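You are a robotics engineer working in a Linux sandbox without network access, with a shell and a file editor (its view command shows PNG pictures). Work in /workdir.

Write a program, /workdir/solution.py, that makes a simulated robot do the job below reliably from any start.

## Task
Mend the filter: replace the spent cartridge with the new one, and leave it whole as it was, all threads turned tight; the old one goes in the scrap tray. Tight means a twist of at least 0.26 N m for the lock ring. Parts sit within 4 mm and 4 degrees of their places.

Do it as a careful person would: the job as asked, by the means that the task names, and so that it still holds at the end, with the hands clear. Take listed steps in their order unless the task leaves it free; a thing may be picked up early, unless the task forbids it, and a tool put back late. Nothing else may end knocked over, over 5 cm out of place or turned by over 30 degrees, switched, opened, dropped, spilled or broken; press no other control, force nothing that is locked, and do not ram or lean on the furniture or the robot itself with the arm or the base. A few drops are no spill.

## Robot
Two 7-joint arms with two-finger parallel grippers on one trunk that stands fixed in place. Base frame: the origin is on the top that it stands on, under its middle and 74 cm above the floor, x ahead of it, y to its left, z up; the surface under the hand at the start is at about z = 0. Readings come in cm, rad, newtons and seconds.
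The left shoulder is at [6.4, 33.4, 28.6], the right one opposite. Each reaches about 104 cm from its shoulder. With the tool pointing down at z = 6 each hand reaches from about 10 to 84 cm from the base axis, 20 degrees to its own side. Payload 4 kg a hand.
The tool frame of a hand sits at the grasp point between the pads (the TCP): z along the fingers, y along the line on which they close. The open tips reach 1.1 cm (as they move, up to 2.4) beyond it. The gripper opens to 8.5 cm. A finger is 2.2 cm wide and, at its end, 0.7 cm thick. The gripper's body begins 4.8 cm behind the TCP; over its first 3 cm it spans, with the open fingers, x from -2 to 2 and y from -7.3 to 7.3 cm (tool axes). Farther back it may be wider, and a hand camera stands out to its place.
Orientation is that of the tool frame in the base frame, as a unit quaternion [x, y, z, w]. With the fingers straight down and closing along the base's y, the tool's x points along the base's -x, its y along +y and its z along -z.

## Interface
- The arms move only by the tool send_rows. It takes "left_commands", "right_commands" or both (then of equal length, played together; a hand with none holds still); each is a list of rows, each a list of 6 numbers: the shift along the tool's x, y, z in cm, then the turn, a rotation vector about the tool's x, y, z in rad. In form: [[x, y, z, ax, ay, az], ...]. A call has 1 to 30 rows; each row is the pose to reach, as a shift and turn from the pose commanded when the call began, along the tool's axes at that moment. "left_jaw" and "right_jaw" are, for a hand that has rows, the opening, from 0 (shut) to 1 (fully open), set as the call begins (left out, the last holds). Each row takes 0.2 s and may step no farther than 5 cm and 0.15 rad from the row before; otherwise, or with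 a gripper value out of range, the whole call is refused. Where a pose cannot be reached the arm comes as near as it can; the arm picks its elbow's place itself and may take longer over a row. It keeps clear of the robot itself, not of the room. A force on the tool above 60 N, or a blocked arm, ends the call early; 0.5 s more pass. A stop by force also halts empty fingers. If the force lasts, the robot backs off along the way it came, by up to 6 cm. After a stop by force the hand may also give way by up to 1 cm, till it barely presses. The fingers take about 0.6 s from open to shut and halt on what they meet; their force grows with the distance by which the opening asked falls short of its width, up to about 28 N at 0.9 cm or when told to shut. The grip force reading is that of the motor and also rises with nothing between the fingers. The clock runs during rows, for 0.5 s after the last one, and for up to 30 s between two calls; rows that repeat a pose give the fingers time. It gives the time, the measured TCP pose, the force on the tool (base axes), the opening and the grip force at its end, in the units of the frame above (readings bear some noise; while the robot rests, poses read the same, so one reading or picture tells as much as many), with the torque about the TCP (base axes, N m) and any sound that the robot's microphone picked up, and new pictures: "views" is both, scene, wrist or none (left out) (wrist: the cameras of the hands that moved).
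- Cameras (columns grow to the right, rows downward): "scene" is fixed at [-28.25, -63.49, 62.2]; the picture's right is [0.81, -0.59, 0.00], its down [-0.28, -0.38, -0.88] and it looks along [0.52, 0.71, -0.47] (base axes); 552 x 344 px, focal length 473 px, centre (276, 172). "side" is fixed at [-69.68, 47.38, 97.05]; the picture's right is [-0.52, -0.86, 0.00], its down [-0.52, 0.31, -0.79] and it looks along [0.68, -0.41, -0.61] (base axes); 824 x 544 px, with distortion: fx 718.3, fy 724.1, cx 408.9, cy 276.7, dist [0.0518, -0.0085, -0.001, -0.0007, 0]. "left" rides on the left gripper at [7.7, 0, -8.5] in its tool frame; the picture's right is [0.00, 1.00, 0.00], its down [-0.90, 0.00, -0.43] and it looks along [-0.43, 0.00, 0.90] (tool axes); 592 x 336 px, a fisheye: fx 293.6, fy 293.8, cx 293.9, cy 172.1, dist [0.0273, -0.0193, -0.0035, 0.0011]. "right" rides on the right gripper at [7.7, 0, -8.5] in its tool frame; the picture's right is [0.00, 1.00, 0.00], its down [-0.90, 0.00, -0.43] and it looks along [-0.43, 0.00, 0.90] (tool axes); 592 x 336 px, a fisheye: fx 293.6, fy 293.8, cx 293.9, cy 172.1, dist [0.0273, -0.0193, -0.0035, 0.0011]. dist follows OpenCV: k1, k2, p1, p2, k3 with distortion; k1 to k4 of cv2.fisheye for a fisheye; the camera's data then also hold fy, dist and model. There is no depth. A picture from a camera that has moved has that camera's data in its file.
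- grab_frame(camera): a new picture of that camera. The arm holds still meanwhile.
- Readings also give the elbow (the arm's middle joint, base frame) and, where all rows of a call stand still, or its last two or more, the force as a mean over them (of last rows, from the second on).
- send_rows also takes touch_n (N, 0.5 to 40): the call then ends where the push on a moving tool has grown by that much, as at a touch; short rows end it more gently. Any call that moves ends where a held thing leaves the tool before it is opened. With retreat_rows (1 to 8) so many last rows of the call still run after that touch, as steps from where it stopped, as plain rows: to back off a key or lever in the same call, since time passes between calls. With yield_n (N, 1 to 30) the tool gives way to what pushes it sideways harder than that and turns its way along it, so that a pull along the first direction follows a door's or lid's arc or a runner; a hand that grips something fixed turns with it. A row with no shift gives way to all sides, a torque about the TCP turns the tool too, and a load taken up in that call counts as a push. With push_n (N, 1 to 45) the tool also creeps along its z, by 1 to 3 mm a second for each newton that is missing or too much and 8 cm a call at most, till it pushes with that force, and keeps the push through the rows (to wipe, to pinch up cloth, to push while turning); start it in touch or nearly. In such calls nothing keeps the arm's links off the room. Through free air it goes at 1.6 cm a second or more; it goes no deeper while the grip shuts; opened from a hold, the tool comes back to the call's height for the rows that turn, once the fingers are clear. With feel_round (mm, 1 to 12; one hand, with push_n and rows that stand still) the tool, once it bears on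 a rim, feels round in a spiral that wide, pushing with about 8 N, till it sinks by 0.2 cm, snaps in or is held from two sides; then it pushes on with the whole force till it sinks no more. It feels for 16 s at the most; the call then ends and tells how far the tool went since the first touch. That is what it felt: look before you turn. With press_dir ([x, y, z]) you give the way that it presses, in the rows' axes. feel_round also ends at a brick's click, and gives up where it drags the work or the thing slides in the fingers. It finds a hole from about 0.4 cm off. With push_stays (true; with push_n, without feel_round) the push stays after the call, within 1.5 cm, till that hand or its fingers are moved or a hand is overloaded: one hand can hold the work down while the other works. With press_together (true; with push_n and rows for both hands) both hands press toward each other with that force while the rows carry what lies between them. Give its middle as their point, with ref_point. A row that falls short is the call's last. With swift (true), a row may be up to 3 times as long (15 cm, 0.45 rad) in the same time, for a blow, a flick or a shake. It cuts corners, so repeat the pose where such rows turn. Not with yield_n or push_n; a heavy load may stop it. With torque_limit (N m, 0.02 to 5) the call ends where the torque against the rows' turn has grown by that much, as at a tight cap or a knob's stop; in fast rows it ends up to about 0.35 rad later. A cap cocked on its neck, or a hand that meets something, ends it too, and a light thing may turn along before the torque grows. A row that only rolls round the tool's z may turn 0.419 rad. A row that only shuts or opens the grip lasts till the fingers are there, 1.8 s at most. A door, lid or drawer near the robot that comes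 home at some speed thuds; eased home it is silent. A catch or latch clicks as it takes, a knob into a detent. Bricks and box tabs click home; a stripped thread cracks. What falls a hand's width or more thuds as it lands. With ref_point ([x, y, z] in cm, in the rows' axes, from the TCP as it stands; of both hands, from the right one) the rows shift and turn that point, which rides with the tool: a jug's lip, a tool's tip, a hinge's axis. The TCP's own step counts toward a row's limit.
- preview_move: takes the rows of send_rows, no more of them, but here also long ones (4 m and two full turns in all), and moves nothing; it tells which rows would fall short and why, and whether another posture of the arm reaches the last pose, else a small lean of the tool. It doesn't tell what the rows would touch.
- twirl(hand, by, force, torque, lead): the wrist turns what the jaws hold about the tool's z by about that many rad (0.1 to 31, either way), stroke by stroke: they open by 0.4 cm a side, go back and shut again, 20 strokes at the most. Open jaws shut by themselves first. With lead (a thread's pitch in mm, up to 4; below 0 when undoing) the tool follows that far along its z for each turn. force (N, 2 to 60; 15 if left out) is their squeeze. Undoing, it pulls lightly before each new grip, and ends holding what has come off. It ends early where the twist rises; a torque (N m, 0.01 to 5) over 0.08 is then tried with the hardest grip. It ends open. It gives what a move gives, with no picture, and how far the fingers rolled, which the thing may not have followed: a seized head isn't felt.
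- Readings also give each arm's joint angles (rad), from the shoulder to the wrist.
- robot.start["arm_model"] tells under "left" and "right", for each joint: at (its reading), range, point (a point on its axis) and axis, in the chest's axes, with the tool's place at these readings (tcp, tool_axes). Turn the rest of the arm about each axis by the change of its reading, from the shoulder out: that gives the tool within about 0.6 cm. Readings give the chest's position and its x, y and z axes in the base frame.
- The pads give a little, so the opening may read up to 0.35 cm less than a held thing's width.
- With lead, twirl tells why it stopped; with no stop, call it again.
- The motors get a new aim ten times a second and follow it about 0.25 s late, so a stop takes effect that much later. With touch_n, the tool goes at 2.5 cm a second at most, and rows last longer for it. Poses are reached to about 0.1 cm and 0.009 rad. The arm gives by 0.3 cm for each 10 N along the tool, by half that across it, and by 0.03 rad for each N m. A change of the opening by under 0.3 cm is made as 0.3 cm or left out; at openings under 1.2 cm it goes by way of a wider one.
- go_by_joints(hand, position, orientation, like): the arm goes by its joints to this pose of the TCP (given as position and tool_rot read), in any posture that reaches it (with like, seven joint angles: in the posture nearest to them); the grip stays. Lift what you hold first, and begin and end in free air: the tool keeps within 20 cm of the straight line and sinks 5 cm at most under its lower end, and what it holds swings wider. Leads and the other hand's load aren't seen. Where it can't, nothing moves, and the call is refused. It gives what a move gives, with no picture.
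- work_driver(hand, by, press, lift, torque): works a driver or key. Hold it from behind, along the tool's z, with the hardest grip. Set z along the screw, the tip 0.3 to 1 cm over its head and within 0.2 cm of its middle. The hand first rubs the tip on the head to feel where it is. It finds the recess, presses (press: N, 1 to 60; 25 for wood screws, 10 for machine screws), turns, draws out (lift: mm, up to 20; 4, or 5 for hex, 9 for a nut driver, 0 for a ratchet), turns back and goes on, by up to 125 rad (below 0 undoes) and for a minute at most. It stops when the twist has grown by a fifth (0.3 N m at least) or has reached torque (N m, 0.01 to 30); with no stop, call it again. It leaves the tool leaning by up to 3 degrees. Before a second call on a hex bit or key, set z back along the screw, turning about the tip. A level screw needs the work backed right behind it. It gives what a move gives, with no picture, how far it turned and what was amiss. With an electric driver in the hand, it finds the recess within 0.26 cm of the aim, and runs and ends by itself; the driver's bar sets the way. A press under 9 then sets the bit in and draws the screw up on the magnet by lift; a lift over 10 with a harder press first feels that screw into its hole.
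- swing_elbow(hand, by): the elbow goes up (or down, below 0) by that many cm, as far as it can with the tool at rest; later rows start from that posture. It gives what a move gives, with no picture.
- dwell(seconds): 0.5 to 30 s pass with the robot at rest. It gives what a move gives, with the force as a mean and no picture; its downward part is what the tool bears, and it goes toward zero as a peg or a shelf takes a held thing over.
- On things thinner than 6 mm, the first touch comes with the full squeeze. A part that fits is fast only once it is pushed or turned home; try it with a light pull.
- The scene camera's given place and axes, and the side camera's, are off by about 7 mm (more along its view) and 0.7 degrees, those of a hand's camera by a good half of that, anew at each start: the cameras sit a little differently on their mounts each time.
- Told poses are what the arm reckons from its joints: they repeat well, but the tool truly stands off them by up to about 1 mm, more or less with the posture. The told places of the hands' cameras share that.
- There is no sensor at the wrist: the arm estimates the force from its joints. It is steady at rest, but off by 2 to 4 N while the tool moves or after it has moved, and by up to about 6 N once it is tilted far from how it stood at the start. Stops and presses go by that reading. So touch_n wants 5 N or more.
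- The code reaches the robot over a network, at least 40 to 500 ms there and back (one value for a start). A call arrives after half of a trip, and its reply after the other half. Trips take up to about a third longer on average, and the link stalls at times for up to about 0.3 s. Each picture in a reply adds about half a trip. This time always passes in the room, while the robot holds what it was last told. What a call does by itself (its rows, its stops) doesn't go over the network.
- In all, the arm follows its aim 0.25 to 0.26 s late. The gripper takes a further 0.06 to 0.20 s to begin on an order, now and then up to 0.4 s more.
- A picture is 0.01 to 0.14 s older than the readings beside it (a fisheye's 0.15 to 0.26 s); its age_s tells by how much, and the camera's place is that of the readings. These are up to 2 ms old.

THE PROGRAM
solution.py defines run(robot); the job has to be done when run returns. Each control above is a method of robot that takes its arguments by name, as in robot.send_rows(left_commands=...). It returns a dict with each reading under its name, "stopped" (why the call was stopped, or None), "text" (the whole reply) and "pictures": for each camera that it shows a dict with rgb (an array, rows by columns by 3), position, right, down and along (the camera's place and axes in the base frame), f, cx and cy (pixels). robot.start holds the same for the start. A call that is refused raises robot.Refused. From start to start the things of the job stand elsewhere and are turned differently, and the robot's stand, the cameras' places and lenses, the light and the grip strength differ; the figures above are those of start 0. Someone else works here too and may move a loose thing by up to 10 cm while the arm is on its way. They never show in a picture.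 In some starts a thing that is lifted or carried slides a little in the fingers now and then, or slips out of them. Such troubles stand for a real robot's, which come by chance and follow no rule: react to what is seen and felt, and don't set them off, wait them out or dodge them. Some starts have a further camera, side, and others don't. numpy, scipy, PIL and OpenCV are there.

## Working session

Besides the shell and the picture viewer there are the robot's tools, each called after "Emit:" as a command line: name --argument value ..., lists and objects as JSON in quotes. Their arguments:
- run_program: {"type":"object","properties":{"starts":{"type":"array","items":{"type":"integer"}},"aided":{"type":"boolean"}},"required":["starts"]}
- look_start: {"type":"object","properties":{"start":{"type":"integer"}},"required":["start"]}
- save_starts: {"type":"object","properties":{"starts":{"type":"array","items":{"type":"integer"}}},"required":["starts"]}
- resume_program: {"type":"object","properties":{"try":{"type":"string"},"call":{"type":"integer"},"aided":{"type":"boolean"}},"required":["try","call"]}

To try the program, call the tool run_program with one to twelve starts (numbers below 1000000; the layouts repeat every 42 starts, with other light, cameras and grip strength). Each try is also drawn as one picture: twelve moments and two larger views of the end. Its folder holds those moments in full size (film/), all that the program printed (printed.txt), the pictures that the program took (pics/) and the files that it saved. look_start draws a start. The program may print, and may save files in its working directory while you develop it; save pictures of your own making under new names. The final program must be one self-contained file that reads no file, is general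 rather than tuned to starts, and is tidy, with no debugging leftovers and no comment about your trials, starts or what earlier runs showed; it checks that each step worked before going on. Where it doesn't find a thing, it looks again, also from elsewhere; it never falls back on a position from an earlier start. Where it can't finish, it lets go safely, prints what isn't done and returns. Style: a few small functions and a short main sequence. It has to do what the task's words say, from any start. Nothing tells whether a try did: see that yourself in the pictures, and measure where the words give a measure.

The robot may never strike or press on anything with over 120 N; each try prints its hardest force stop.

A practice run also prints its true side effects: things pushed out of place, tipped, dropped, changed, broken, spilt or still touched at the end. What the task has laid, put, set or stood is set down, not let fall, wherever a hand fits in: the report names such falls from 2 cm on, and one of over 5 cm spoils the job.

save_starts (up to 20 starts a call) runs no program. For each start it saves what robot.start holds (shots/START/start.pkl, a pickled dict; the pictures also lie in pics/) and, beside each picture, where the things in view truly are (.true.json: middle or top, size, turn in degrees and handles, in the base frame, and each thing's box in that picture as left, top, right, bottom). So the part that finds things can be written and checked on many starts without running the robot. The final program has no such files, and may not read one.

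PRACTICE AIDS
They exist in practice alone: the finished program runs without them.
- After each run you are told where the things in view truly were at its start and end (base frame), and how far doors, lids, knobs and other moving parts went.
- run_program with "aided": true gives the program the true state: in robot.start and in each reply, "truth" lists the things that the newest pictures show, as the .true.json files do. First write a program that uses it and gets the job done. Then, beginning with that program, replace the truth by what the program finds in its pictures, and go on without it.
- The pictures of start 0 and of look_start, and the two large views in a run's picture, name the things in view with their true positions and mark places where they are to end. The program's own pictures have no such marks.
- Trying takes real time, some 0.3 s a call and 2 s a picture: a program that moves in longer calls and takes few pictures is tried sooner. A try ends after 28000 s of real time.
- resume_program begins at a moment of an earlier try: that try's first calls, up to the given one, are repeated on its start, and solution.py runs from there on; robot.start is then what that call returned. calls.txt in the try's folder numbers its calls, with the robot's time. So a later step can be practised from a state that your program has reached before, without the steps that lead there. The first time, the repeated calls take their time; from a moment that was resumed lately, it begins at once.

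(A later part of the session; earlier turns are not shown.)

Emit:
run_program --starts '[3,4,6,8,10,11]' --aided true

```text
start 3: the program ran to its end; ended at 193 s after 67 calls; force stops 0; side effects: none; picture: runs/036_start3/film.png
truly, at the start (base frame, cm): new cartridge middle [17.2, -18.8, 4.3], turned -69.0 degrees; grit sieve middle [21.5, 3.0, 16.6], turned -90.0 degrees; filter lid middle [21.5, 3.0, 18.9], turned -90.0 degrees; scrap top [21.5, 19.5, 0.4], turned -90.0 degrees; leaflet middle [47.1, -11.8, 13.3], turned -73.0 degrees; water filter middle [20.0, 3.0, 8.6], turned -90.0 degrees; scrap tray middle [21.5, 19.5, 1.3], turned -90.0 degrees; strainer basket middle [30.0, 44.5, 3.7], turned -90.0 degrees
truly, at the end (base frame, cm): new cartridge middle [17.2, -18.8, 4.3], turned -69.0 degrees; grit sieve middle [21.5, 3.0, 16.6], turned -90.0 degrees; filter lid middle [33.8, 14.0, 2.0], turned -57.0 degrees; scrap top [21.4, 23.6, 0.4], turned -73.0 degrees; juice bottle middle [36.5, -46.5, 6.4], turned -90.0 degrees; juice bottle middle [28.5, -46.5, 6.4], turned -90.0 degrees; juice bottle middle [36.5, -55.0, 6.4], turned -90.0 degrees; juice bottle middle [28.5, -55.0, 6.4], turned -90.0 degrees; juice bottle middle [20.5, -46.5, 6.4], turned -90.0 degrees; pusher middle [33.0, 56.0, 4.5], turned -90.0 degrees; strainer basket middle [30.0, 44.5, 3.7], turned -90.0 degrees; leaflet middle [52.9, 57.0, 13.3], turned -90.0 degrees; juice bottle middle [20.5, -55.0, 6.4], turned -90.0 degrees
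Looking again: the held thing left the tool (emulated)
Stopped: the lid was not found. Not done: lay the lid aside; lay the sieve aside; undo the lock ring; put the spent cartridge in the tray; put the new cartridge in; put the lock ring on; turn the lock ring tight; put the sieve back; put the lid back

start 4: the program ran to its end; ended at 337 s after 111 calls; force stops 0; side effects: none; picture: runs/036_start4/film.png
truly, at the start (base frame, cm): new cartridge middle [9.4, -13.5, 4.3], turned 35.0 degrees; grit sieve middle [16.5, 3.0, 16.6], turned -90.0 degrees; filter lid middle [16.5, 3.0, 18.9], turned -90.0 degrees; scrap top [16.5, 19.5, 0.4], turned -90.0 degrees; leaflet middle [45.2, -4.1, 13.3], turned -96.0 degrees; water filter middle [15.0, 3.0, 8.6], turned -90.0 degrees; scrap tray middle [16.5, 19.5, 1.3], turned -90.0 degrees; strainer basket middle [25.0, 44.5, 3.7], turned -90.0 degrees
truly, at the end (base frame, cm): new cartridge middle [9.4, -13.5, 4.3], turned 35.0 degrees; grit sieve middle [33.1, 27.0, 1.0], turned -91.0 degrees; filter lid middle [23.1, -14.1, 2.0], turned -90.0 degrees; lock ring middle [16.5, 3.0, 13.7], turned -167.0 degrees; spent cartridge middle [16.5, 3.0, 11.0], turned -90.0 degrees; scrap top [16.5, 19.5, 0.4], turned -90.0 degrees; juice bottle middle [31.5, -46.5, 6.4], turned -90.0 degrees; juice bottle middle [31.5, -55.0, 6.4], turned -90.0 degrees; leaflet middle [47.9, 57.0, 13.3], turned -90.0 degrees; juice bottle middle [23.5, -46.5, 6.4], turned -90.0 degrees; juice bottle middle [23.5, -55.0, 6.4], turned -90.0 degrees; pusher middle [28.0, 56.0, 4.5], turned -90.0 degrees; strainer basket middle [25.0, 44.5, 3.7], turned -90.0 degrees; juice bottle middle [15.5, -46.5, 6.4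], turned -90.0 degrees; juice bottle middle [15.5, -55.0, 6.4], turned -90.0 degrees
Looking again: the lock ring slipped out of the fingers
Stopped: the lock ring was not found. Not done: undo the lock ring; put the spent cartridge in the tray; put the new cartridge in; put the lock ring on; turn the lock ring tight; put the sieve back; put the lid back

start 6: the program ran to its end; ended at 281 s after 105 calls; force stops 0; side effects: none; picture: runs/036_start6/film.png
truly, at the start (base frame, cm): new cartridge middle [14.5, -14.8, 4.3], turned 150.0 degrees; grit sieve middle [16.5, 3.0, 16.6], turned -90.0 degrees; filter lid middle [16.5, 3.0, 18.9], turned -90.0 degrees; scrap top [16.5, 19.5, 0.4], turned -90.0 degrees; leaflet middle [36.9, 5.0, 13.3], turned -85.0 degrees; water filter middle [15.0, 3.0, 8.6], turned -90.0 degrees; strainer basket middle [25.0, 44.5, 3.7], turned -90.0 degrees; scrap tray middle [16.5, 19.5, 1.3], turned -90.0 degrees; leaflet middle [47.9, 57.0, 13.3], turned -90.0 degrees
truly, at the end (base frame, cm): new cartridge middle [-0.2, -18.0, 2.2], turned 150.0 degrees; grit sieve middle [-6.1, -11.2, 1.0], turned -82.0 degrees; filter lid middle [25.3, -26.3, 2.0], turned -90.0 degrees; lock ring middle [16.5, 3.0, 13.3], turned -90.0 degrees; spent cartridge middle [16.5, 3.0, 11.0], turned -90.0 degrees; scrap top [16.5, 19.5, 0.4], turned -90.0 degrees; juice bottle middle [31.5, -46.5, 6.4], turned -90.0 degrees; juice bottle middle [31.5, -55.0, 6.4], turned -90.0 degrees; leaflet middle [47.9, 57.0, 13.3], turned -90.0 degrees; juice bottle middle [23.5, -46.5, 6.4], turned -90.0 degrees; juice bottle middle [23.5, -55.0, 6.4], turned -90.0 degrees; pusher middle [28.0, 56.0, 4.5], turned -90.0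 degrees; strainer basket middle [25.0, 44.5, 3.7], turned -90.0 degrees; juice bottle middle [15.5, -46.5, 6.4], turned -90.0 degrees; juice bottle middle [15.5, -55.0, 6.4], turned -90.0 degrees
Looking again: the held thing left the tool (emulated)
Looking again: stopped in row 6 (left hand): the force on the tool changed by as much as was asked; the commanded pose now lies on the row's line, as far along as the tool got
Stopped: the sieve was not found. Not done: lay the sieve aside; undo the lock ring; put the spent cartridge in the tray; put the new cartridge in; put the lock ring on; turn the lock ring tight; put the sieve back; put the lid back

start 8: the program ran to its end; ended at 946 s after 296 calls; force stops 0; side effects: none; picture: runs/036_start8/film.png
truly, at the start (base frame, cm): new cartridge middle [15.2, -10.9, 4.3], turned 44.0 degrees; grit sieve middle [16.5, 3.0, 16.6], turned -90.0 degrees; filter lid middle [16.5, 3.0, 18.9], turned -90.0 degrees; spent cartridge middle [16.5, 3.0, 11.0], turned -90.0 degrees; scrap top [16.5, 19.5, 0.4], turned -90.0 degrees; leaflet middle [45.6, -6.1, 13.3], turned -84.0 degrees; water filter middle [15.0, 3.0, 8.6], turned -90.0 degrees; strainer basket middle [25.0, 44.5, 3.7], turned -90.0 degrees; scrap tray middle [16.5, 19.5, 1.3], turned -90.0 degrees; leaflet middle [47.9, 57.0, 13.3], turned -90.0 degrees
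truly, at the end (base frame, cm): new cartridge middle [15.8, 4.1, 15.3], turned 19.0 degrees; grit sieve middle [34.1, 24.1, 1.0], turned -90.0 degrees; filter lid middle [26.1, -18.1, 2.0], turned -90.0 degrees; lock ring middle [-8.4, 20.3, 0.9], turned -70.0 degrees; spent cartridge middle [16.6, 19.4, 4.7], turned 149.0 degrees; scrap top [16.5, 19.5, 0.4], turned -90.0 degrees; juice bottle middle [31.5, -46.5, 6.4], turned -90.0 degrees; leaflet middle [47.9, 57.0, 13.3], turned -90.0 degrees; juice bottle middle [31.5, -55.0, 6.4], turned -90.0 degrees; juice bottle middle [23.5, -46.5, 6.4], turned -90.0 degrees; juice bottle middle [23.5, -55.0, 6.4], turned -90.0 degrees; pusher middle [28.0, 56.0, 4.5], turned -90.0 degrees; strainer basket middle [25.0, 44.5, 3.7], turned -90.0 degrees; juice bottle middle [15.5, -46.5, 6.4], turned -90.0 degrees; juice bottle middle [15.5, -55.0, 6.4], turned -90.0 degrees
Looking again: the held thing left the tool (emulated)
Looking again: the lock ring has moved
Looking again: the held thing left the tool (emulated)
Looking again: the new cartridge is not where it was
Looking again: the new cartridge is not where it was
Looking again: the new cartridge is not where it was
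Looking again: the new cartridge is not where it was
Looking again: the new cartridge is not where it was
Looking again: the new cartridge is not where it was
Looking again: the new cartridge is not where it was
Stopped: the new cartridge could not be put in the filter. Not done: put the new cartridge in; put the lock ring on; turn the lock ring tight; put the sieve back; put the lid back

start 10: the program ran to its end; ended at 195 s after 67 calls; force stops 0; side effects: none; picture: runs/036_start10/film.png
truly, at the start (base frame, cm): new cartridge middle [22.4, -17.8, 4.3], turned 60.0 degrees; grit sieve middle [21.5, 3.0, 16.6], turned -90.0 degrees; filter lid middle [21.5, 3.0, 18.9], turned -90.0 degrees; scrap top [21.5, 19.5, 0.4], turned -90.0 degrees; leaflet middle [48.9, -12.7, 13.3], turned -80.0 degrees; water filter middle [20.0, 3.0, 8.6], turned -90.0 degrees; scrap tray middle [21.5, 19.5, 1.3], turned -90.0 degrees; strainer basket middle [30.0, 44.5, 3.7], turned -90.0 degrees
truly, at the end (base frame, cm): new cartridge middle [22.4, -17.8, 4.3], turned 60.0 degrees; grit sieve middle [21.5, 3.0, 16.6], turned -90.0 degrees; filter lid middle [21.4, 2.9, 18.9], turned -91.0 degrees; scrap top [21.5, 19.5, 0.4], turned -90.0 degrees; juice bottle middle [36.5, -46.5, 6.4], turned -90.0 degrees; juice bottle middle [28.5, -46.5, 6.4], turned -90.0 degrees; juice bottle middle [36.5, -55.0, 6.4], turned -90.0 degrees; juice bottle middle [28.5, -55.0, 6.4], turned -90.0 degrees; juice bottle middle [20.5, -46.5, 6.4], turned -90.0 degrees; pusher middle [33.0, 56.0, 4.5], turned -90.0 degrees; strainer basket middle [30.0, 44.5, 3.7], turned -90.0 degrees; leaflet middle [52.9, 57.0, 13.3], turned -90.0 degrees; juice bottle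 middle [20.5, -55.0, 6.4], turned -90.0 degrees
Looking again: the lid slipped out of the fingers
Stopped: the lid was not found. Not done: lay the lid aside; lay the sieve aside; undo the lock ring; put the spent cartridge in the tray; put the new cartridge in; put the lock ring on; turn the lock ring tight; put the sieve back; put the lid back

start 11: the program ran to its end; ended at 1157 s after 473 calls; force stops 0; side effects: none; picture: runs/036_start11/film.png
truly, at the start (base frame, cm): new cartridge middle [12.8, -10.3, 4.3], turned 25.0 degrees; grit sieve middle [16.5, 3.0, 16.6], turned -90.0 degrees; filter lid middle [16.5, 3.0, 18.9], turned -90.0 degrees; scrap top [16.5, 19.5, 0.4], turned -90.0 degrees; leaflet middle [42.4, 3.8, 13.3], turned -90.0 degrees; water filter middle [15.0, 3.0, 8.6], turned -90.0 degrees
truly, at the end (base frame, cm): new cartridge middle [16.5, 3.0, 11.0], turned 89.0 degrees; grit sieve middle [16.5, 3.0, 16.6], turned -91.0 degrees; filter lid middle [16.6, 3.1, 18.9], turned -90.0 degrees; spent cartridge middle [16.6, 19.5, 4.7], turned -120.0 degrees; scrap top [16.5, 19.5, 0.4], turned -90.0 degrees; juice bottle middle [31.5, -46.5, 6.4], turned -90.0 degrees; leaflet middle [47.9, 57.0, 13.3], turned -90.0 degrees; juice bottle middle [31.5, -55.0, 6.4], turned -90.0 degrees; juice bottle middle [23.5, -46.5, 6.4], turned -90.0 degrees; juice bottle middle [23.5, -55.0, 6.4], turned -90.0 degrees; pusher middle [28.0, 56.0, 4.5], turned -90.0 degrees; strainer basket middle [25.0, 44.5, 3.7], turned -90.0 degrees; juice bottle middle [15.5, -46.5, 6.4], turned -90.0 degrees; juice bottle middle [15.5, -55.0, 6.4], turned -90.0 degrees
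Looking again: the held thing left the tool (emulated)
Looking again: stopped in row 7 (right hand): the force on the tool changed by as much as was asked; the commanded pose now lies on the row's line, as far along as the tool got
Looking again: the sieve is not where it was
Looking again: the sieve is not where it was
Looking again: the held thing left the tool (emulated)
Looking again: the held thing left the tool (emulated)
Looking again: the new cartridge did not come down in its place
Looking again: the new cartridge did not come down in its place
Looking again: stopped in row 4 (left hand): the held thing left the tool; the commanded pose is now the measured one
Looking again: the held thing left the tool (emulated)
The filter is mended.
```

```bash
cd /workdir; python sm.py 036 | grep -v TWISTS; grep -h -A1 DROPPED runs/036*/log.txt | grep -v '^--' | sed 's/  */ /g' | cut -c1-130
```

```text
== 036_start10   86.7
   lid:r-15@39,20 r4.9
   ring/body []
== 036_start11 1149.4
    148.9 v022 sie [ 25.64 -15.77 0.58] tilt 7 turn 59 err [-0.06 -0.07 -1.62] tilt 20 yaw -117.0 BAD
    156.9 v023 sie [ 25.8 -15.63 0.58] tilt 0 turn 4 err [ 0.1 0.07 -1.62] tilt 20 yaw -117.0 BAD
    166.1 v024 sie [ 26.36 -16.22 1. ] tilt 16 turn 4 err [ 0.66 -0.52 -1.2 ] tilt 20 yaw -117.0 BAD
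    169.2 v025 sie [ 26.12 -16.31 1. ] tilt 0 turn 4 err [ 0.42 -0.61 -1.2 ] tilt 20 yaw -117.0 BAD
    200.9 v027 sie [ 25.63 -16.04 1.29] tilt 9 turn 4 err [ 0.13 -0.24 -0.91] tilt 20 yaw -117.0 BAD
    229.6 v031 sie [ 25.27 -16.79 1.84] tilt 5 turn 6 err [-0.23 -0.99 -0.36] tilt 20 yaw -117.0 BAD
    247.1 v033 sie [ 25.69 -15.57 1.67] tilt 9 turn 59 err [ 0.19 0.23 -0.53] tilt 20 yaw -117.0 BAD
    264.1 v035 sie [ 25.28 -16.53 1.87] tilt 7 turn 5 err [-0.22 -0.73 -0.33] tilt 20 yaw -117.0 BAD
    267.5 v036 sie [ 25.42 -16.01 1.65] tilt 16 turn 5 err [-0.08 -0.21 -0.55] tilt 20 yaw -117.0 BAD
    676.2 hang new fit [-0.02 0.32 -0.54] [ 1.4 -0. ] share 0.64 used [0.02 0.38 0.14] true [ 0.03 0.31 -0.59] 1
    685.5 hang new fit [ 0.23 0.08 -0.35] [ 1.1 -2.1] share 0.56 used [0.22 0.33 0.14] true [ 0.16 0.23 -0.6 ] 1
    710.8 v074 new [ 28.89 -13.5 0.56] tilt 0 turn 55 err [-0.01 0.1 0.56] tilt 0 yaw -127.0 BAD
    720.6 v076 new [ 28.75 -13.72 0.56] tilt 0 turn 54 err [-0.15 -0.12 0.56] tilt 0 yaw -127.0 BAD
    726.9 v077 new [ 28.59 -13.89 0.56] tilt 0 turn 54 err [-0.31 -0.29 0.56] tilt 0 yaw -127.0 BAD
    729.8 v078 new [ 28.54 -13.99 0.56] tilt 0 turn 54 err [-0.36 -0.39 0.56] tilt 0 yaw -127.0 BAD
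    737.8 stop send_rows left [ 27.35 -15.75 23.74] w 0.0 stopped in row 4 (left hand): the held thing left the tool; the commanded pose is now the 
   lid:l-15@22,-20 r4.8 | sie:r-45@39,-28 r3.3 | sie:r-45@39,-28 r2.2 | sie:r-45@39,-28 r2.4 | sie:r-45@39,-28 r2.1 | sie:r-45@39,-28 r2.2 | loc:r15@-1,16 r2.5 | spe:r-90 r1.3 | new:l26 r2.0 | new:l96p-0.4,0 r-0.7 | new:l53p0,-0.2 r1.0 | new:l55p0,-0.2 r0.4 | new:l32p0.4,0 r-0.7 | loc:r-75 r1.5 | loc:r-75p0,-0.2 r0.7 | sie:r-45 r3.2 | lid:l-15 r4.8
   ring/body [(0, -90), (32, -90), (25, -90)]
== 036_start3   89.3
   lid:r-15@39,19 r4.2
   ring/body []
== 036_start4  278.6
   lid:l-15@23,-14 r4.4 | sie:l45@33,27 r4.7 | loc:r15@-1,16 r2.4
   ring/body [(0, -90)]
== 036_start6  184.2
    154.3 v023 sie [ 24.82 -26.31 -0.84] tilt 1 turn 26 err [ 30.92 -15.11 -0.84] tilt 180 yaw -82.0 BAD
    169.7 v024 sie [ 25.33 -26.29 -0.84] tilt 0 turn 26 err [ 31.43 -15.09 -0.84] tilt 180 yaw -82.0 BAD
    179.2 v025 sie [ 25.27 -26.33 -0.84] tilt 0 turn 26 err [ 31.37 -15.13 -0.84] tilt 180 yaw -82.0 BAD
    182.0 v026 sie [ 25.24 -26.35 -0.84] tilt 0 turn 26 err [ 31.34 -15.15 -0.84] tilt 180 yaw -82.0 BAD
   lid:l-15@25,-26 r2.8 | sie:l45@-2,-16 r2.7 | sie:l45@-2,-16 r-4.9
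   ring/body [(0, -90)]
== 036_start8  937.6
    319.5 v032 loc [-9.04 21.79 -2.61] tilt 5 turn 0 err [-0.64 1.49 -2.61] tilt 180 yaw -70.0 BAD
    340.6 v033 loc [-8.97 20.33 -2.5 ] tilt 12 turn 0 err [-0.57 0.03 -2.5 ] tilt 180 yaw -70.0 BAD
    351.4 v034 loc [-9.16 20.37 -2.5 ] tilt 0 turn 0 err [-0.76 0.07 -2.5 ] tilt 180 yaw -70.0 BAD
    354.3 v035 loc [-8.55 20.29 -1.68] tilt 3 turn 0 err [-0.15 -0.01 -1.68] tilt 180 yaw -70.0 BAD
    419.5 v039 loc [-8.09 20.15 -1.68] tilt 0 turn 0 err [ 0.31 -0.15 -1.68] tilt 180 yaw -70.0 BAD
   lid:l-15@26,-18 r5.4 | sie:l45@34,24 r4.3 | loc:r-45@-1,16 r2.2 | loc:r-195p0,-0.4@-4,15 r-1.3 | spe:r-91 r2.4 | new:l45 r2.6 | new:l104 rinf | new:l104 rinf | new:l104 rinf | new:l104 rinf | new:l104 rinf | new:l104 rinf | new:l104 rinf
   ring/body [(0, -90)]
 83.9 DROPPED lid [21.36 2.93 27.1 ]
 86.7 hang lid fit [ 0.11 -0.06 -0.08] [-0. 1.] share 0.28 used [0. 0. 0.] true [-17.65 -17.01 -8.62] 0
 136.2 DROPPED sieve [ 28.93 -14.04 30. ]
 148.9 v022 sie [ 25.64 -15.77 0.58] tilt 7 turn 59 err [-0.06 -0.07 -1.62] tilt 20 yaw -117.0 BAD
 429.1 DROPPED lock ring [ 2.48 13.4 30. ]
 438.8 v044 loc [ 2.01 14.04 0. ] tilt 0 turn 0 err [0.11 0.14 0. ] tilt 0 yaw 140.0 
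 533.2 DROPPED new cartridge [13.15 -9.02 30.07]
 540.9 v057 new-lying 0.46 [ 28.92 -13.43 0. ] tilt 0 turn 96 err [ 0.12 -0.03 0. ] tilt 85 yaw 19.0 
 869.8 DROPPED lock ring [ 4.89 11.83 30.06]
 878.2 v094 loc [ 5.24 11.44 0. ] tilt 0 turn 0 err [0.14 0.04 0. ] tilt 0 yaw 127.0 
 89.3 DROPPED lid [25.82 7.01 30.02]
 261.8 DROPPED lock ring [16.5 3.01 24.32]
 264.9 hang loc fit [0. 0. 0.] [0. 0.] share 0.00 used [ 0. 0. -0.] true [ 17.51 -12.99 -15. ] 0
 129.7 DROPPED sieve [11. -2.76 30.04]
 154.3 v023 sie [ 24.82 -26.31 -0.84] tilt 1 turn 26 err [ 30.92 -15.11 -0.84] tilt 180 yaw -82.0 BAD
 270.1 DROPPED lock ring [ 9.45 8.17 30.01]
 319.5 v032 loc [-9.04 21.79 -2.61] tilt 5 turn 0 err [-0.64 1.49 -2.61] tilt 180 yaw -70.0 BAD
 536.7 DROPPED new cartridge [16.2 0.9 30.01]
 556.4 v054 new-lying 0.36 [15.81 4.19 13.2 ] tilt 0 turn 104 err [0.01 0.09 0.1 ] tilt 88 yaw 19.0 
```

```bash
cd /workdir && cat mk.sh && wc -l src/* && cat src/1_head.py src/2_vision.py
```

```text
#!/bin/bash
cd /workdir; cat src/[1-8]_*.py > core.py
if [ "$1" = final ]; then cp core.py solution.py; else cat core.py src/9_debug.py $1 > solution.py; fi
python -c "import ast;ast.parse(open('solution.py').read())"; rm -f log.txt
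  115 src/1_head.py
  236 src/2_vision.py
   64 src/3_plan.py
  139 src/4_hand.py
  458 src/5_job.py
   96 src/9_debug.py
 1108 total
"""Replaces the cartridge of a water filter.

The lid, the sieve and the lock ring are laid aside, the spent cartridge goes into the scrap tray,
the new one goes in, and the filter is put together again with its ring turned tight.
All things are found with the hands' cameras. Lengths are in cm, yaws and turns in degrees.
"""
import contextlib
import functools
import itertools
from collections import namedtuple

import cv2
import numpy as np
from scipy import ndimage
from scipy.optimize import least_squares
from scipy.signal import fftconvolve
from scipy.spatial.transform import Rotation as Rot


class Part(namedtuple('Part', 'name colour radius edge wall seat grip width period spokes band', defaults=[None] * 5)):
    """Heights count from a part's underside. edge, wall: top and depth of its widest round outline.
    seat: height of the underside in the filter. grip: height of the TCP. period: turns that make no odds.
    band: the colour of the band by which it is known on its side. It is the same part, upright or lying."""

    @property
    def lying(self):
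        return self.band is not None

    def __eq__(self, other):
        return self.name == other.name

    def __hash__(self):
        return hash(self.name)


Spokes = namedtuple('Spokes', 'count height start end beside contrast')
Way = namedtuple('Way', 'hand yaw lean width opening goal end_yaw')

PALE, BLUE, BROWN, CYAN, DRAB = (-0.4, -0.03), (-1.22, 0.02), (0.21, -0.16), (-1.25, -0.4), (0.0, -0.07)
BODY = Part('filter', PALE, 7.4, 17.2, 0, 0)
LID = Part('lid', PALE, 7.42, 1.0, 0, 16.9, 4.3, 2.95, 360)
SIEVE = Part('sieve', PALE, 7.4, 2.0, 0.3, 15.6, 3.1, 1.76, 60, Spokes(6, 0.3, 1.8, 5.0, 0.4, 0.01))
RING = Part('lock ring', BLUE, 3.0, 1.8, 0, 12.4, 2.2, 5.9, 30)
NEW = Part('new cartridge', PALE, 2.45, 7.0, 0.3, 6.7, 9.7, 1.0, 180, Spokes(2, 8.6, -1.2, 1.2, 1.0, 0.035))
SPENT = NEW._replace(name='spent cartridge', colour=BROWN, period=30)
TOPPLED = {part: Part(part.name, part.colour, 4.5, 4.4, 0, 13.2, 2.3, 4.15, 30, band=band)
           for part, band in ((NEW, CYAN), (SPENT, DRAB))}
KNOB_TOP, TAB_LENGTH, THREAD_LENGTH, THREAD_PITCH_MM = 4.0, 3.0, 0.45, 3
INNER_FLOOR, TRAY_FLOOR, TRAY_RIM = 12.1, 0.4, 2.5
TRAVEL, HIGH = 30.0, 36.0
AHEAD = (20.0, 0.0)
CARTRIDGE_MIDDLE = 4.3
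TIGHT = 0.26

UP = np.array([0.0, 0.0, 1.0])
DOWN = Rot.from_quat([0, 1, 0, 0])
UPRIGHT = (0, 0, 0)


class Trouble(Exception):
    """A step did not work."""


# ---------------------------------------------------------------- geometry

def at(xy, z):
    return np.array([xy[0], xy[1], z], float)


def heading(degrees):
    return np.array([np.cos(np.radians(degrees)), np.sin(np.radians(degrees)), 0.0])


def wrap(angle, period=360.0):
    return (angle + period / 2) % period - period / 2


def from_place(xy, points):
    return np.hypot(points[..., 0] - xy[0], points[..., 1] - xy[1])


def level(centre, half, cell, z):
    """A square grid of points in a level plane."""
    steps = np.arange(-half, half + cell / 2, cell)
    x, y = np.meshgrid(centre[0] + steps, centre[1] + steps, indexing='ij')
    return np.stack([x, y, np.full_like(x, z)], -1)


def about_vertical(degrees):
    return Rot.from_euler('z', degrees, degrees=True)


def tilt(pose):
    """A pose holds the middle of a part's underside, the two components of its lean, and its turn."""
    return Rot.from_rotvec([pose[3], pose[4], 0])


def lean_of(axis):
    """The rotation vector that takes the vertical to this axis."""
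    side = np.cross(UP, axis)
    return side * np.arctan2(np.linalg.norm(side), axis[2]) / max(np.linalg.norm(side), 1e-9)


def tool_rotation(yaw, lean):
    """Fingers down, leant by a rotation vector, then turned by yaw about the vertical."""
    return about_vertical(yaw) * Rot.from_rotvec(lean) * DOWN


def backward(yaw, lean):
    return -tool_rotation(yaw, lean).apply(UP)


def grip_height(part, lean):
    """A leaning hand grips higher, so that its lower fingertip stays clear."""
    return part.grip + 2 * abs(lean[0]) + 0.7 * abs(lean[1])


# ---------------------------------------------------------------- seeing

TONES = np.array([[1 / 3, 1, 1], [1 / 3, 0, -2], [1 / 3, -1, 1]])


class View:
    """A picture of a hand's fisheye camera as tones: the logarithms of brightness, warmth (red over blue)
    and redness (red and blue over green), each counted from that of the wooden table."""

    def __init__(self, picture, mount, wood=None):
        self.picture = picture
        self.focal = np.array([picture['f'], picture.get('fy', picture['f'])])
        self.middle = np.array([picture['cx'], picture['cy']])
        self.set_mount(mount)
        smooth = cv2.GaussianBlur(picture['rgb'].astype(np.float32), (0, 0), 0.8)
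        self.tones = (np.log(smooth + 8) @ TONES).astype(np.float32)
        if wood is None:
            below = self.sample(level(self.eye, 16, 0.5, 0)).reshape(-1, 3)
            wood = np.median(below[below[:, 1] > np.nanmedian(below[:, 1]) - 0.1], 0)
        self.wood = wood
        self.tones -= wood

    def set_mount(self, mount):
        """Corrects the camera's told place by a shift and a turn along its own axes."""
        told = np.array([self.picture[k] for k in ('right', 'down', 'along')]).T
        self.axes = told @ Rot.from_rotvec(mount[3:]).as_matrix()
        self.eye = self.picture['position'] + told @ mount[:3]

    def bend(self, angle):
        return angle * (1 + sum(k * angle ** (2 * i + 2) for i, k in enumerate(self.picture['dist'])))

    def pixels(self, points):
        local = (points - self.eye) @ self.axes
        radius = np.maximum(np.linalg.norm(local[..., :2], axis=-1), 1e-9)
        angle = np.arctan2(radius, local[..., 2])
        bent = np.where(angle < 1.3, self.bend(angle), 9.0)
        return local[..., :2] * (bent / radius)[..., None] * self.focal + self.middle

    def rays(self, pixels):
        flat = (pixels - self.middle) / self.focal
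        bent = np.maximum(np.linalg.norm(flat, axis=-1), 1e-9)
        angles = np.linspace(0, 1.3, 400)
        angle = np.interp(bent, self.bend(angles), angles)
        local = np.concatenate([flat * (np.sin(angle) / bent)[..., None], np.cos(angle)[..., None]], -1)
        return local @ self.axes.T

    def sample(self, points):
        """The tones at a 2-d array of points; NaN outside of the picture."""
        return cv2.remap(self.tones, self.pixels(points).astype(np.float32), None, cv2.INTER_LINEAR,
                         borderValue=(np.nan,) * 3)


def likeness(tone, colour):
    """From 0 to 1: how near the tones are to a colour, whatever the light on it."""
    spread = np.array([0.12 + 0.2 * abs(colour[0]), 0.13])
    return np.nan_to_num(np.exp(-(((tone[..., 1:] - colour) / spread) ** 2).sum(-1))) * (tone[..., 0] > -0.9)


def is_wood(tone):
    light, warm, red = np.moveaxis(tone, -1, 0)
    return (light > -0.9) & (warm > -0.24) & (warm < 0.18) & (np.abs(red) < 0.15)


def is_red(tone):
    return (tone[..., 2] > 0.3) & (tone[..., 1] > 0)


def outline(part, pose, eye):
    """Points on a part's round outline as seen from the eye, with their outward and onward directions."""
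    axis, outward = tilt(pose).apply(UP), tilt(pose).apply([heading(a) for a in range(0, 360, 4)])
    top = pose[:3] + axis * part.edge + outward * part.radius
    wall_shows = ((eye - top) * outward).sum(1) > 0
    return top - np.outer(wall_shows, axis) * part.wall, outward, np.cross(axis, outward)


def edges(view, part, pose, span):
    """The pixels where the picture has an edge near the outline, and which of them can be trusted."""
    points, outward, _ = outline(part, pose, view.eye)
    steps, pitch = np.linspace(-span - 0.3, span + 0.3, 71, retstep=True)
    tone = view.sample(points[:, None] + outward[:, None] * steps[:, None])
    blur = max(0.04, span / 10) / pitch
    shades = np.exp(tone @ np.linalg.inv(TONES))
    slope = ndimage.gaussian_filter1d(shades / shades.mean(1, keepdims=True), blur, 1, 1, mode='nearest')
    size = np.nan_to_num(np.linalg.norm(slope, axis=-1)) * blur * 2.5
    like = likeness(tone, part.colour)
    inside, outside = (np.roll(like, int(way * max(0.2, span / 5) / pitch), 1) for way in (1, -1))
    merit = np.tanh(2 * size) * (0.1 + inside) * (1.5 - outside) * np.exp(-(steps / span) ** 2 / 2)
    peaks = (size > np.roll(size, 1, 1)) & (size >= np.roll(size, -1, 1)) & (np.abs(steps) <= span)
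    rows, best = np.arange(len(points)), np.argmax(merit * peaks, 1)
    before, peak, after = (size[rows, best + i] for i in (-1, 0, 1))
    shift = (after - before) / np.maximum(2 * (2 * peak - before - after), 1e-6)
    found = points + outward * (steps[best] + np.clip(shift, -1, 1) * pitch)[:, None]
    return view.pixels(found), peaks[rows, best] & (peak > 0.05) & (inside[rows, best] > 0.15)


def misses(view, part, pose, pixels):
    """By how much the lines of sight through these pixels miss the outline."""
    points, _, onward = outline(part, pose, view.eye)
    normal = np.cross(view.rays(pixels), onward)
    return ((points - view.eye) * normal).sum(1) / np.linalg.norm(normal, axis=1)


def fit(views, part, guess, doubt, spans=(0.5, 0.25, 0.15)):
    """The place and lean that fit the outline best, and the share of the outline that was seen there.
    Entries of the guess and its doubt beyond the fifth are a correction of the camera's mount."""
    guess, doubt = np.array(guess, float), np.array(doubt, float)
    state = np.zeros(len(guess))

    def errors(state):
        values = guess + state * doubt
        for view in views if len(values) > 5 else ():
            view.set_mount(values[5:])
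        gaps = [misses(view, part, values, pixels)[good] for view, (pixels, good) in zip(views, seen)]
        scaled = np.concatenate(gaps) / (span / 6)
        return np.r_[np.sign(scaled) * np.sqrt(np.log1p(scaled ** 2)), state]

    for span in spans:
        seen = [edges(view, part, guess + state * doubt, span) for view in views]
        state = least_squares(errors, state, max_nfev=12).x
        left = errors(state)[:-len(state)]
    return guess + state * doubt, (np.abs(left) < 1.5).sum() / (90 * len(views))


def edge_flow(tone):
    """A complex number for each cell: up to 1 in size on an edge, at twice the angle of the edge's normal."""
    slope = np.nan_to_num(sum(ndimage.gaussian_filter(tone, (1, 1, 0), order) * unit
                              for order, unit in (((1, 0, 0), 1), ((0, 1, 0), 1j))))
    return (slope ** 2).sum(-1) / ((np.abs(slope) ** 2).sum(-1) + 0.03 ** 2)


def mean_under(image, mask, normal=0):
    """The mean of an image under a mask laid at each cell; of an edge flow, its share along this normal."""
    return fftconvolve(image, (mask * np.exp(-2j * normal))[::-1, ::-1] / mask.sum(), 'same').real


def search(view, part, near, half, z):
    """How well and where the picture shows the part about this place, with its underside at this height."""
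    cell = 0.15 if part.radius < 5 else 0.25
    grid = level(near, half + part.radius + 1, cell, z + part.edge)
    tone = view.sample(grid)
    around = level((0, 0), cell * round((part.radius + 1) / cell), cell, 0) @ [1, 1j, 0]
    rim = np.exp(-((np.abs(around) - part.radius) / cell) ** 2)
    face = (np.abs(around) < part.radius) & (np.abs(around) > part.radius * 0.65)
    score = np.maximum(mean_under(edge_flow(tone), rim, np.angle(around)), 0)
    score *= mean_under(likeness(tone, part.colour), face) * (from_place(near, grid) < half)
    best = np.unravel_index(np.argmax(score), score.shape)
    return score[best], np.r_[grid[best][:2], z, 0, 0]


def is_hollow(view, pose):
    """Tells the filter's empty neck, with its bright rim, from the top of the new cartridge."""
    circles = [tilt(pose).apply([heading(a) * radius + UP * NEW.edge for a in range(0, 360, 10)]) for radius in (1.4, 2.2)]
    inner, rim = np.median(view.sample(pose[:3] + circles)[..., 0], 1)
    return rim - inner > 0.12


def turn_of(view, part, pose):
    """The direction of a part's tab or spokes, or NaN if its tab, spokes or knob don't show."""
    if part is LID:
        knob = view.sample(pose[:3] + tilt(pose).apply(UP) * KNOB_TOP + level((0, 0), 0.8, 0.4, 0))
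        return 0.0 if np.median(knob[..., 1]) < (PALE[0] + BLUE[0]) / 2 else np.nan
    if not part.spokes:
        return 0.0
    if part == NEW and is_hollow(view, pose):
        return np.nan
    count, height, start, end, beside, contrast = part.spokes
    along, across = np.meshgrid(np.linspace(start, end, 12), np.linspace(-beside, beside, 19))
    patch = np.stack([along, across, np.full_like(along, height)], -1).reshape(-1, 3)
    points = np.array([(tilt(pose) * about_vertical(angle)).apply(patch) for angle in range(360)])
    profile = view.sample(pose[:3] + points)[..., 0].reshape(360, 19, 12).mean(2)
    sharpness = np.sqrt(np.nan_to_num(np.diff(profile) ** 2) @ np.hanning(20)[1:-1]).reshape(count, -1).mean(0)
    sharpness = ndimage.gaussian_filter1d(sharpness, 6 / count, mode='wrap')
    return float(np.argmax(sharpness)) if sharpness.max() - np.median(sharpness) > contrast else np.nan


def settle(view, part, pose, z):
    """Takes a pose as level at this height, if it is so within what one picture can tell."""
    top = pose[:3] + tilt(pose).apply(UP) * part.edge
    sight = top - view.eye
    if tilt(pose).magnitude() > 0.4 / part.radius or abs(pose[2] - z) > 0.1 * np.linalg.norm(sight) / part.radius:
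        return pose
    return np.r_[at(top + sight * (z + part.edge - top[2]) / sight[2], z), 0, 0]


def locate(view, part, near, half, z, least_score=0.25):
    """The part's pose, if the picture shows it about here with its underside at this height."""
    if part.lying:
        return locate_toppled(view, part, near, half, z)
    score, guess = search(view, part, near, half, z)
    if score < least_score:
        return None
    flat, flat_share = fit([view], part, guess, (0.5, 0.5, 0, 0, 0))
    free, free_share = fit([view], part, guess, (0.5, 0.5, 1, 0.1, 0.1), (0.8, 0.5, 0.25, 0.15))
    if max(flat_share, free_share) < 0.45:
        return None
    pose = flat if flat_share > 0.75 * free_share else settle(view, part, free, z)
    return np.r_[pose, turn_of(view, part, pose)]


def locate_toppled(view, part, near, half, z):
    """A cartridge on its side shows two straight flanks, and its band between two stretches of its own colour."""
    grid, around = level(near, half + 5, 0.2, z + part.grip), level((0, 0), 4.4, 0.2, 0)
    flow, top = edge_flow(view.sample(grid)), view.sample(grid + UP * 1.7)
    coloured, banded = likeness(top, part.colour), likeness(top, part.band)
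    found = []
    for turn in range(0, 360, 8):
        along, across = around @ heading(turn), np.abs(around @ heading(turn + 90))
        flanks = np.exp(-((across - 2.1 - 0.07 * along) / 0.3) ** 2) * (np.abs(along + 1) < 3)
        score = mean_under(flow, flanks, np.radians(turn + 90)).clip(0) * (from_place(near, grid) < half)
        for image, start, end in ((coloured, -3.6, 0), (banded, 0.5, 1.4), (coloured, 1.8, 2.6)):
            score *= np.sqrt(mean_under(image, (along > start) & (along < end) & (across < 1.2)).clip(0))
        best = np.unravel_index(np.argmax(score), score.shape)
        found.append((score[best], *at(grid[best], z), 0, 0, turn))
    score, *pose = max(found)
    locate_toppled.score = score
    return np.array(pose) if score > 0.35 else None


def recognise(view, part, near, half, z):
    """The part's pose, if the picture clearly shows both its outline and its marks."""
    pose = locate(view, part, near, half, z, 0.45)
    return pose if pose is not None and np.isfinite(pose[5]) and abs(pose[2] - z) < 3 else None


def locate_tray(view, near):
    """The middle of the red tray's floor, or None."""
    grid = level(near, 24, 0.25, TRAY_RIM)
    labels, count = ndimage.label(ndimage.binary_opening(is_red(view.sample(grid)), np.ones((3, 3))))
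    found = []
    for label in range(1, count + 1):
        middle, sides, _ = cv2.minAreaRect(grid[labels == label][:, :2].astype(np.float32))
        if 10 < min(sides) < 13.5 and 12 < max(sides) < 15.5:
            found.append(at(middle, TRAY_FLOOR))
    return min(found, key=lambda place: from_place(near, place), default=None)
```

```bash
cd /workdir && cat src/3_plan.py src/4_hand.py
```

```text
# ---------------------------------------------------------------- room on the table

CELL, LAYERS = 0.5, (0, 5, 12)
TABLE = level((15, 0), 42, CELL, 0)


def clearance(bare):
    """How far each cell of the table lies within a large bare area."""
    labels, _ = ndimage.label(ndimage.binary_closing(bare, np.ones((2, 2))))
    large = (np.bincount(labels.ravel()) * CELL ** 2 > 300)[labels] & (labels > 0)
    return (ndimage.distance_transform_edt(large) - ndimage.distance_transform_edt(~large)) * CELL


def hand_shape(opening):
    """Points on the outside of a hand in its tool frame: fingertips, knuckles, camera and wrist."""
    half = [(x, opening / 2 + 0.7, 1.5) for x in (1.1, -1.1)]
    half += [(x, y, -4.5) for x in (2, -2) for y in (0, opening / 2 + 3)]
    half += [(0, 7.3, -6.5), (9.8, 0, -6.5), (8.5, 2.5, -6.5)]
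    half += [(x, y, z) for x, y in ((4.6, 4.6), (0, 7.3), (-4.6, 4.6), (-6.3, 0)) for z in (-8.5, -16)]
    return np.array(sorted({(x, y * side, z) for x, y, z in half for side in (1, -1)}))


class Plan:
    """The table from above: how far it is to the nearest thing that reaches up to each of three heights.
    The parts count by their known poses, all else by where two pictures show no table."""

    def __init__(self, views, hands, poses):
        self.poses = poses
        bare = np.where(TABLE[..., 1] < 0, *(is_wood(view.sample(TABLE)) for view in views))
        layers = [clearance(bare)]
        for part in (BODY, NEW):
            bare |= from_place(poses[part], TABLE) < part.radius + 3
        for z in LAYERS[1:]:
            behind = np.array([view.sample(TABLE + UP * z) for view in views])
            bare |= (is_wood(behind) | is_red(behind)).any(0)
            layers.append(clearance(bare))
        self.free = np.array(layers)
        self.block((0, 0), 7.0)
        for hand in hands:
            self.block(hand.shoulder, 9.5)

    def block(self, xy, radius):
        self.free = np.minimum(self.free, from_place(xy, TABLE) - radius)

    def distance(self, points, but):
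        """How far it is from each point to the nearest thing at its height, other than this part."""
        x, y, z = np.moveaxis(points - TABLE[0, 0], -1, 0)
        gaps = [np.where(z < pose[2] + part.edge + 0.7, from_place(pose, points) - part.radius, np.inf)
                for part, pose in self.poses.items() if part.name != but.name]
        cells = [np.digitize(z, LAYERS[1:]), x / CELL, y / CELL]
        return np.min(gaps + [ndimage.map_coordinates(self.free, cells, order=1, cval=-9)], 0)

    def spots(self, part):
        """Where the part could be laid, and how much is to spare round it."""
        points = TABLE[::2, ::2].reshape(-1, 3)
        spare = self.distance(points, part) - max(part.radius, 4.5)
        return points[spare > 0.5], spare[spare > 0.5]

    def room(self, part, places, yaw, lean, opening):
        """How far the hand stays from other things when it holds the part at these places."""
        shape = tool_rotation(yaw, lean).apply(hand_shape(opening)) + UP * grip_height(part, lean)
        return np.where(places[:, 2] > 5, np.inf, self.distance(places[:, None] + shape, part).min(1))


# ---------------------------------------------------------------- one arm

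class Hand:
    """One arm, moved in the base frame. Both hands share the newest readings."""

    def __init__(self, robot, name, readings):
        self.robot, self.name, self.readings = robot, name, readings
        self.side = 1 if name == 'left' else -1
        self.shoulder = np.add(readings['chest position'], readings['arm_model'][name]['point'][1])
        self.mount, self.wood = np.zeros(6), None

    def read(self, what):
        return np.array(self.readings[self.name + '_' + what], float)

    @property
    def position(self):
        return self.read('position')

    @property
    def rotation(self):
        return Rot.from_quat(self.read('tool_rot'))

    @property
    def width(self):
        return float(self.read('width'))

    @property
    def lean(self):
        return about_vertical(-self.yaw).apply(lean_of(-self.rotation.apply(UP)))

    @property
    def yaw(self):
        """The turn about the vertical, counted on past a half turn as the wrist joint has it."""
        x = (Rot.from_rotvec(-lean_of(-self.rotation.apply(UP))) * self.rotation).apply([-1, 0, 0])
        rough = self.bearing(self.position) + self.side * (180 - np.degrees(self.read('joint angles')[6]))
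        return rough + wrap(np.degrees(np.arctan2(x[1], x[0])) - rough)

    def bearing(self, points):
        return np.degrees(np.arctan2(points[..., 1] - self.shoulder[1], points[..., 0] - self.shoulder[0]))

    def wind(self, points, yaw):
        """How far the wrist joint is wound from the middle of its range at these poses."""
        return self.side * (yaw - self.bearing(points)) - 180

    def strain(self, points, yaw):
        """Zero where the arm works with ease; it grows toward the ends of its reach and of the wrist's turn."""
        stretch = np.maximum(np.abs(from_place(self.shoulder, points) - 44.5) - 18.5, 0)
        wind = np.abs(self.wind(points, yaw))
        return stretch + np.maximum(wind - 140, 0) / 15 + 99 * (wind > 165)

    def call(self, method, **options):
        try:
            self.readings.update(getattr(self.robot, method)(**options))
        except self.robot.Refused as refusal:
            raise Trouble(f'{method} was refused: {refusal}') from None
        return self.readings['stopped']

    def look(self):
        self.call('grab_frame', camera=self.name)
        view = View(self.readings['pictures'][self.name], self.mount, self.wood)
        self.wood = view.wood
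        return view

    def send(self, rows, jaw=None, **options):
        options[self.name + '_commands'] = np.array(rows, float).tolist()
        if jaw is not None:
            options[self.name + '_jaw'] = min(jaw / 8.5, 1.0)
        return self.call('send_rows', **options)

    def rows_to(self, poses):
        back = self.rotation.inv()
        return np.array([np.r_[back.apply(p[:3] - self.position), (back * tool_rotation(p[3], p[4:])).as_rotvec()]
                         for p in poses])

    def line_to(self, end, step, turn_step, start=None):
        """Poses (position, yaw, lean) in steps along a straight way."""
        start = np.r_[self.position, self.yaw, self.lean] if start is None else start
        way = end - start
        turn = np.radians(abs(way[3])) + np.linalg.norm(way[4:])
        count = int(max(np.linalg.norm(way[:3]) / step, turn / turn_step)) + 1
        return [start + way * (i + 1) / count for i in range(count)]

    def reaches(self, poses):
        path = [None]
        for pose in poses:
            path += self.line_to(pose, 99, 2.0, path[-1])
        reply = self.robot.preview_move(**{self.name + '_commands': self.rows_to(path[1:]).tolist()})
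        return reply['text'].startswith('every row is in reach')

    def move(self, position, yaw=None, lean=UPRIGHT, step=3.0, **options):
        """Goes straight to a pose; gives the reason if it was stopped on the way."""
        poses = self.line_to(np.r_[position, self.yaw if yaw is None else yaw, lean], step, 0.13)
        for first in range(0, len(poses), 22):
            part = poses[first:first + 22]
            stop = self.send(self.rows_to(part + part[-1:] * 2), **options)
            if stop or np.linalg.norm(self.position - part[-1][:3]) > 1.5:
                return stop or 'the pose is out of reach'
        return None

    def go(self, *pose, **options):
        stop = self.move(*pose, **options)
        if stop:
            raise Trouble(stop)

    def grip(self, width):
        self.send([[0] * 6] * 3, width)

    def back_off(self, z):
        """Draws back along the fingers, up to this height or at least clear of the things on the table."""
        if self.position[2] < z - 0.5:
            way = backward(self.yaw, self.lean)
            stop = self.move(self.position + way * (z - self.position[2]) / max(way[2], 0.7), None, self.lean)
            if stop and self.position[2] < min(z, TRAVEL) - 3:
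                raise Trouble(stop)

    def swing(self, position, yaw, lean=UPRIGHT):
        """Goes to a pose high above the table, with the elbow put back over the arm's line."""
        self.back_off(HIGH)
        like = [-self.side * np.radians(self.bearing(position)), 0.2, 0, 1.6, 0, 1.3,
                -np.radians(self.wind(position, yaw))]
        stop = self.call('go_by_joints', hand=self.name, position=position.tolist(),
                         orientation=tool_rotation(yaw, lean).as_quat().tolist(), like=list(map(float, like)))
        if stop:
            raise Trouble(stop)

    def park(self):
        aside = np.array([34.0, self.side * 48, 44])
        if np.linalg.norm(self.position - aside) > 3:
            self.swing(aside, self.side * 100)

    def twist(self, count):
        """The torque about the vertical, as a mean over several readings."""
        torques = []
        for i in range(count):
            self.call('dwell', seconds=0.5 + 0.037 * i)
            torques.append(self.read('torque')[2])
        return np.mean(torques)
```

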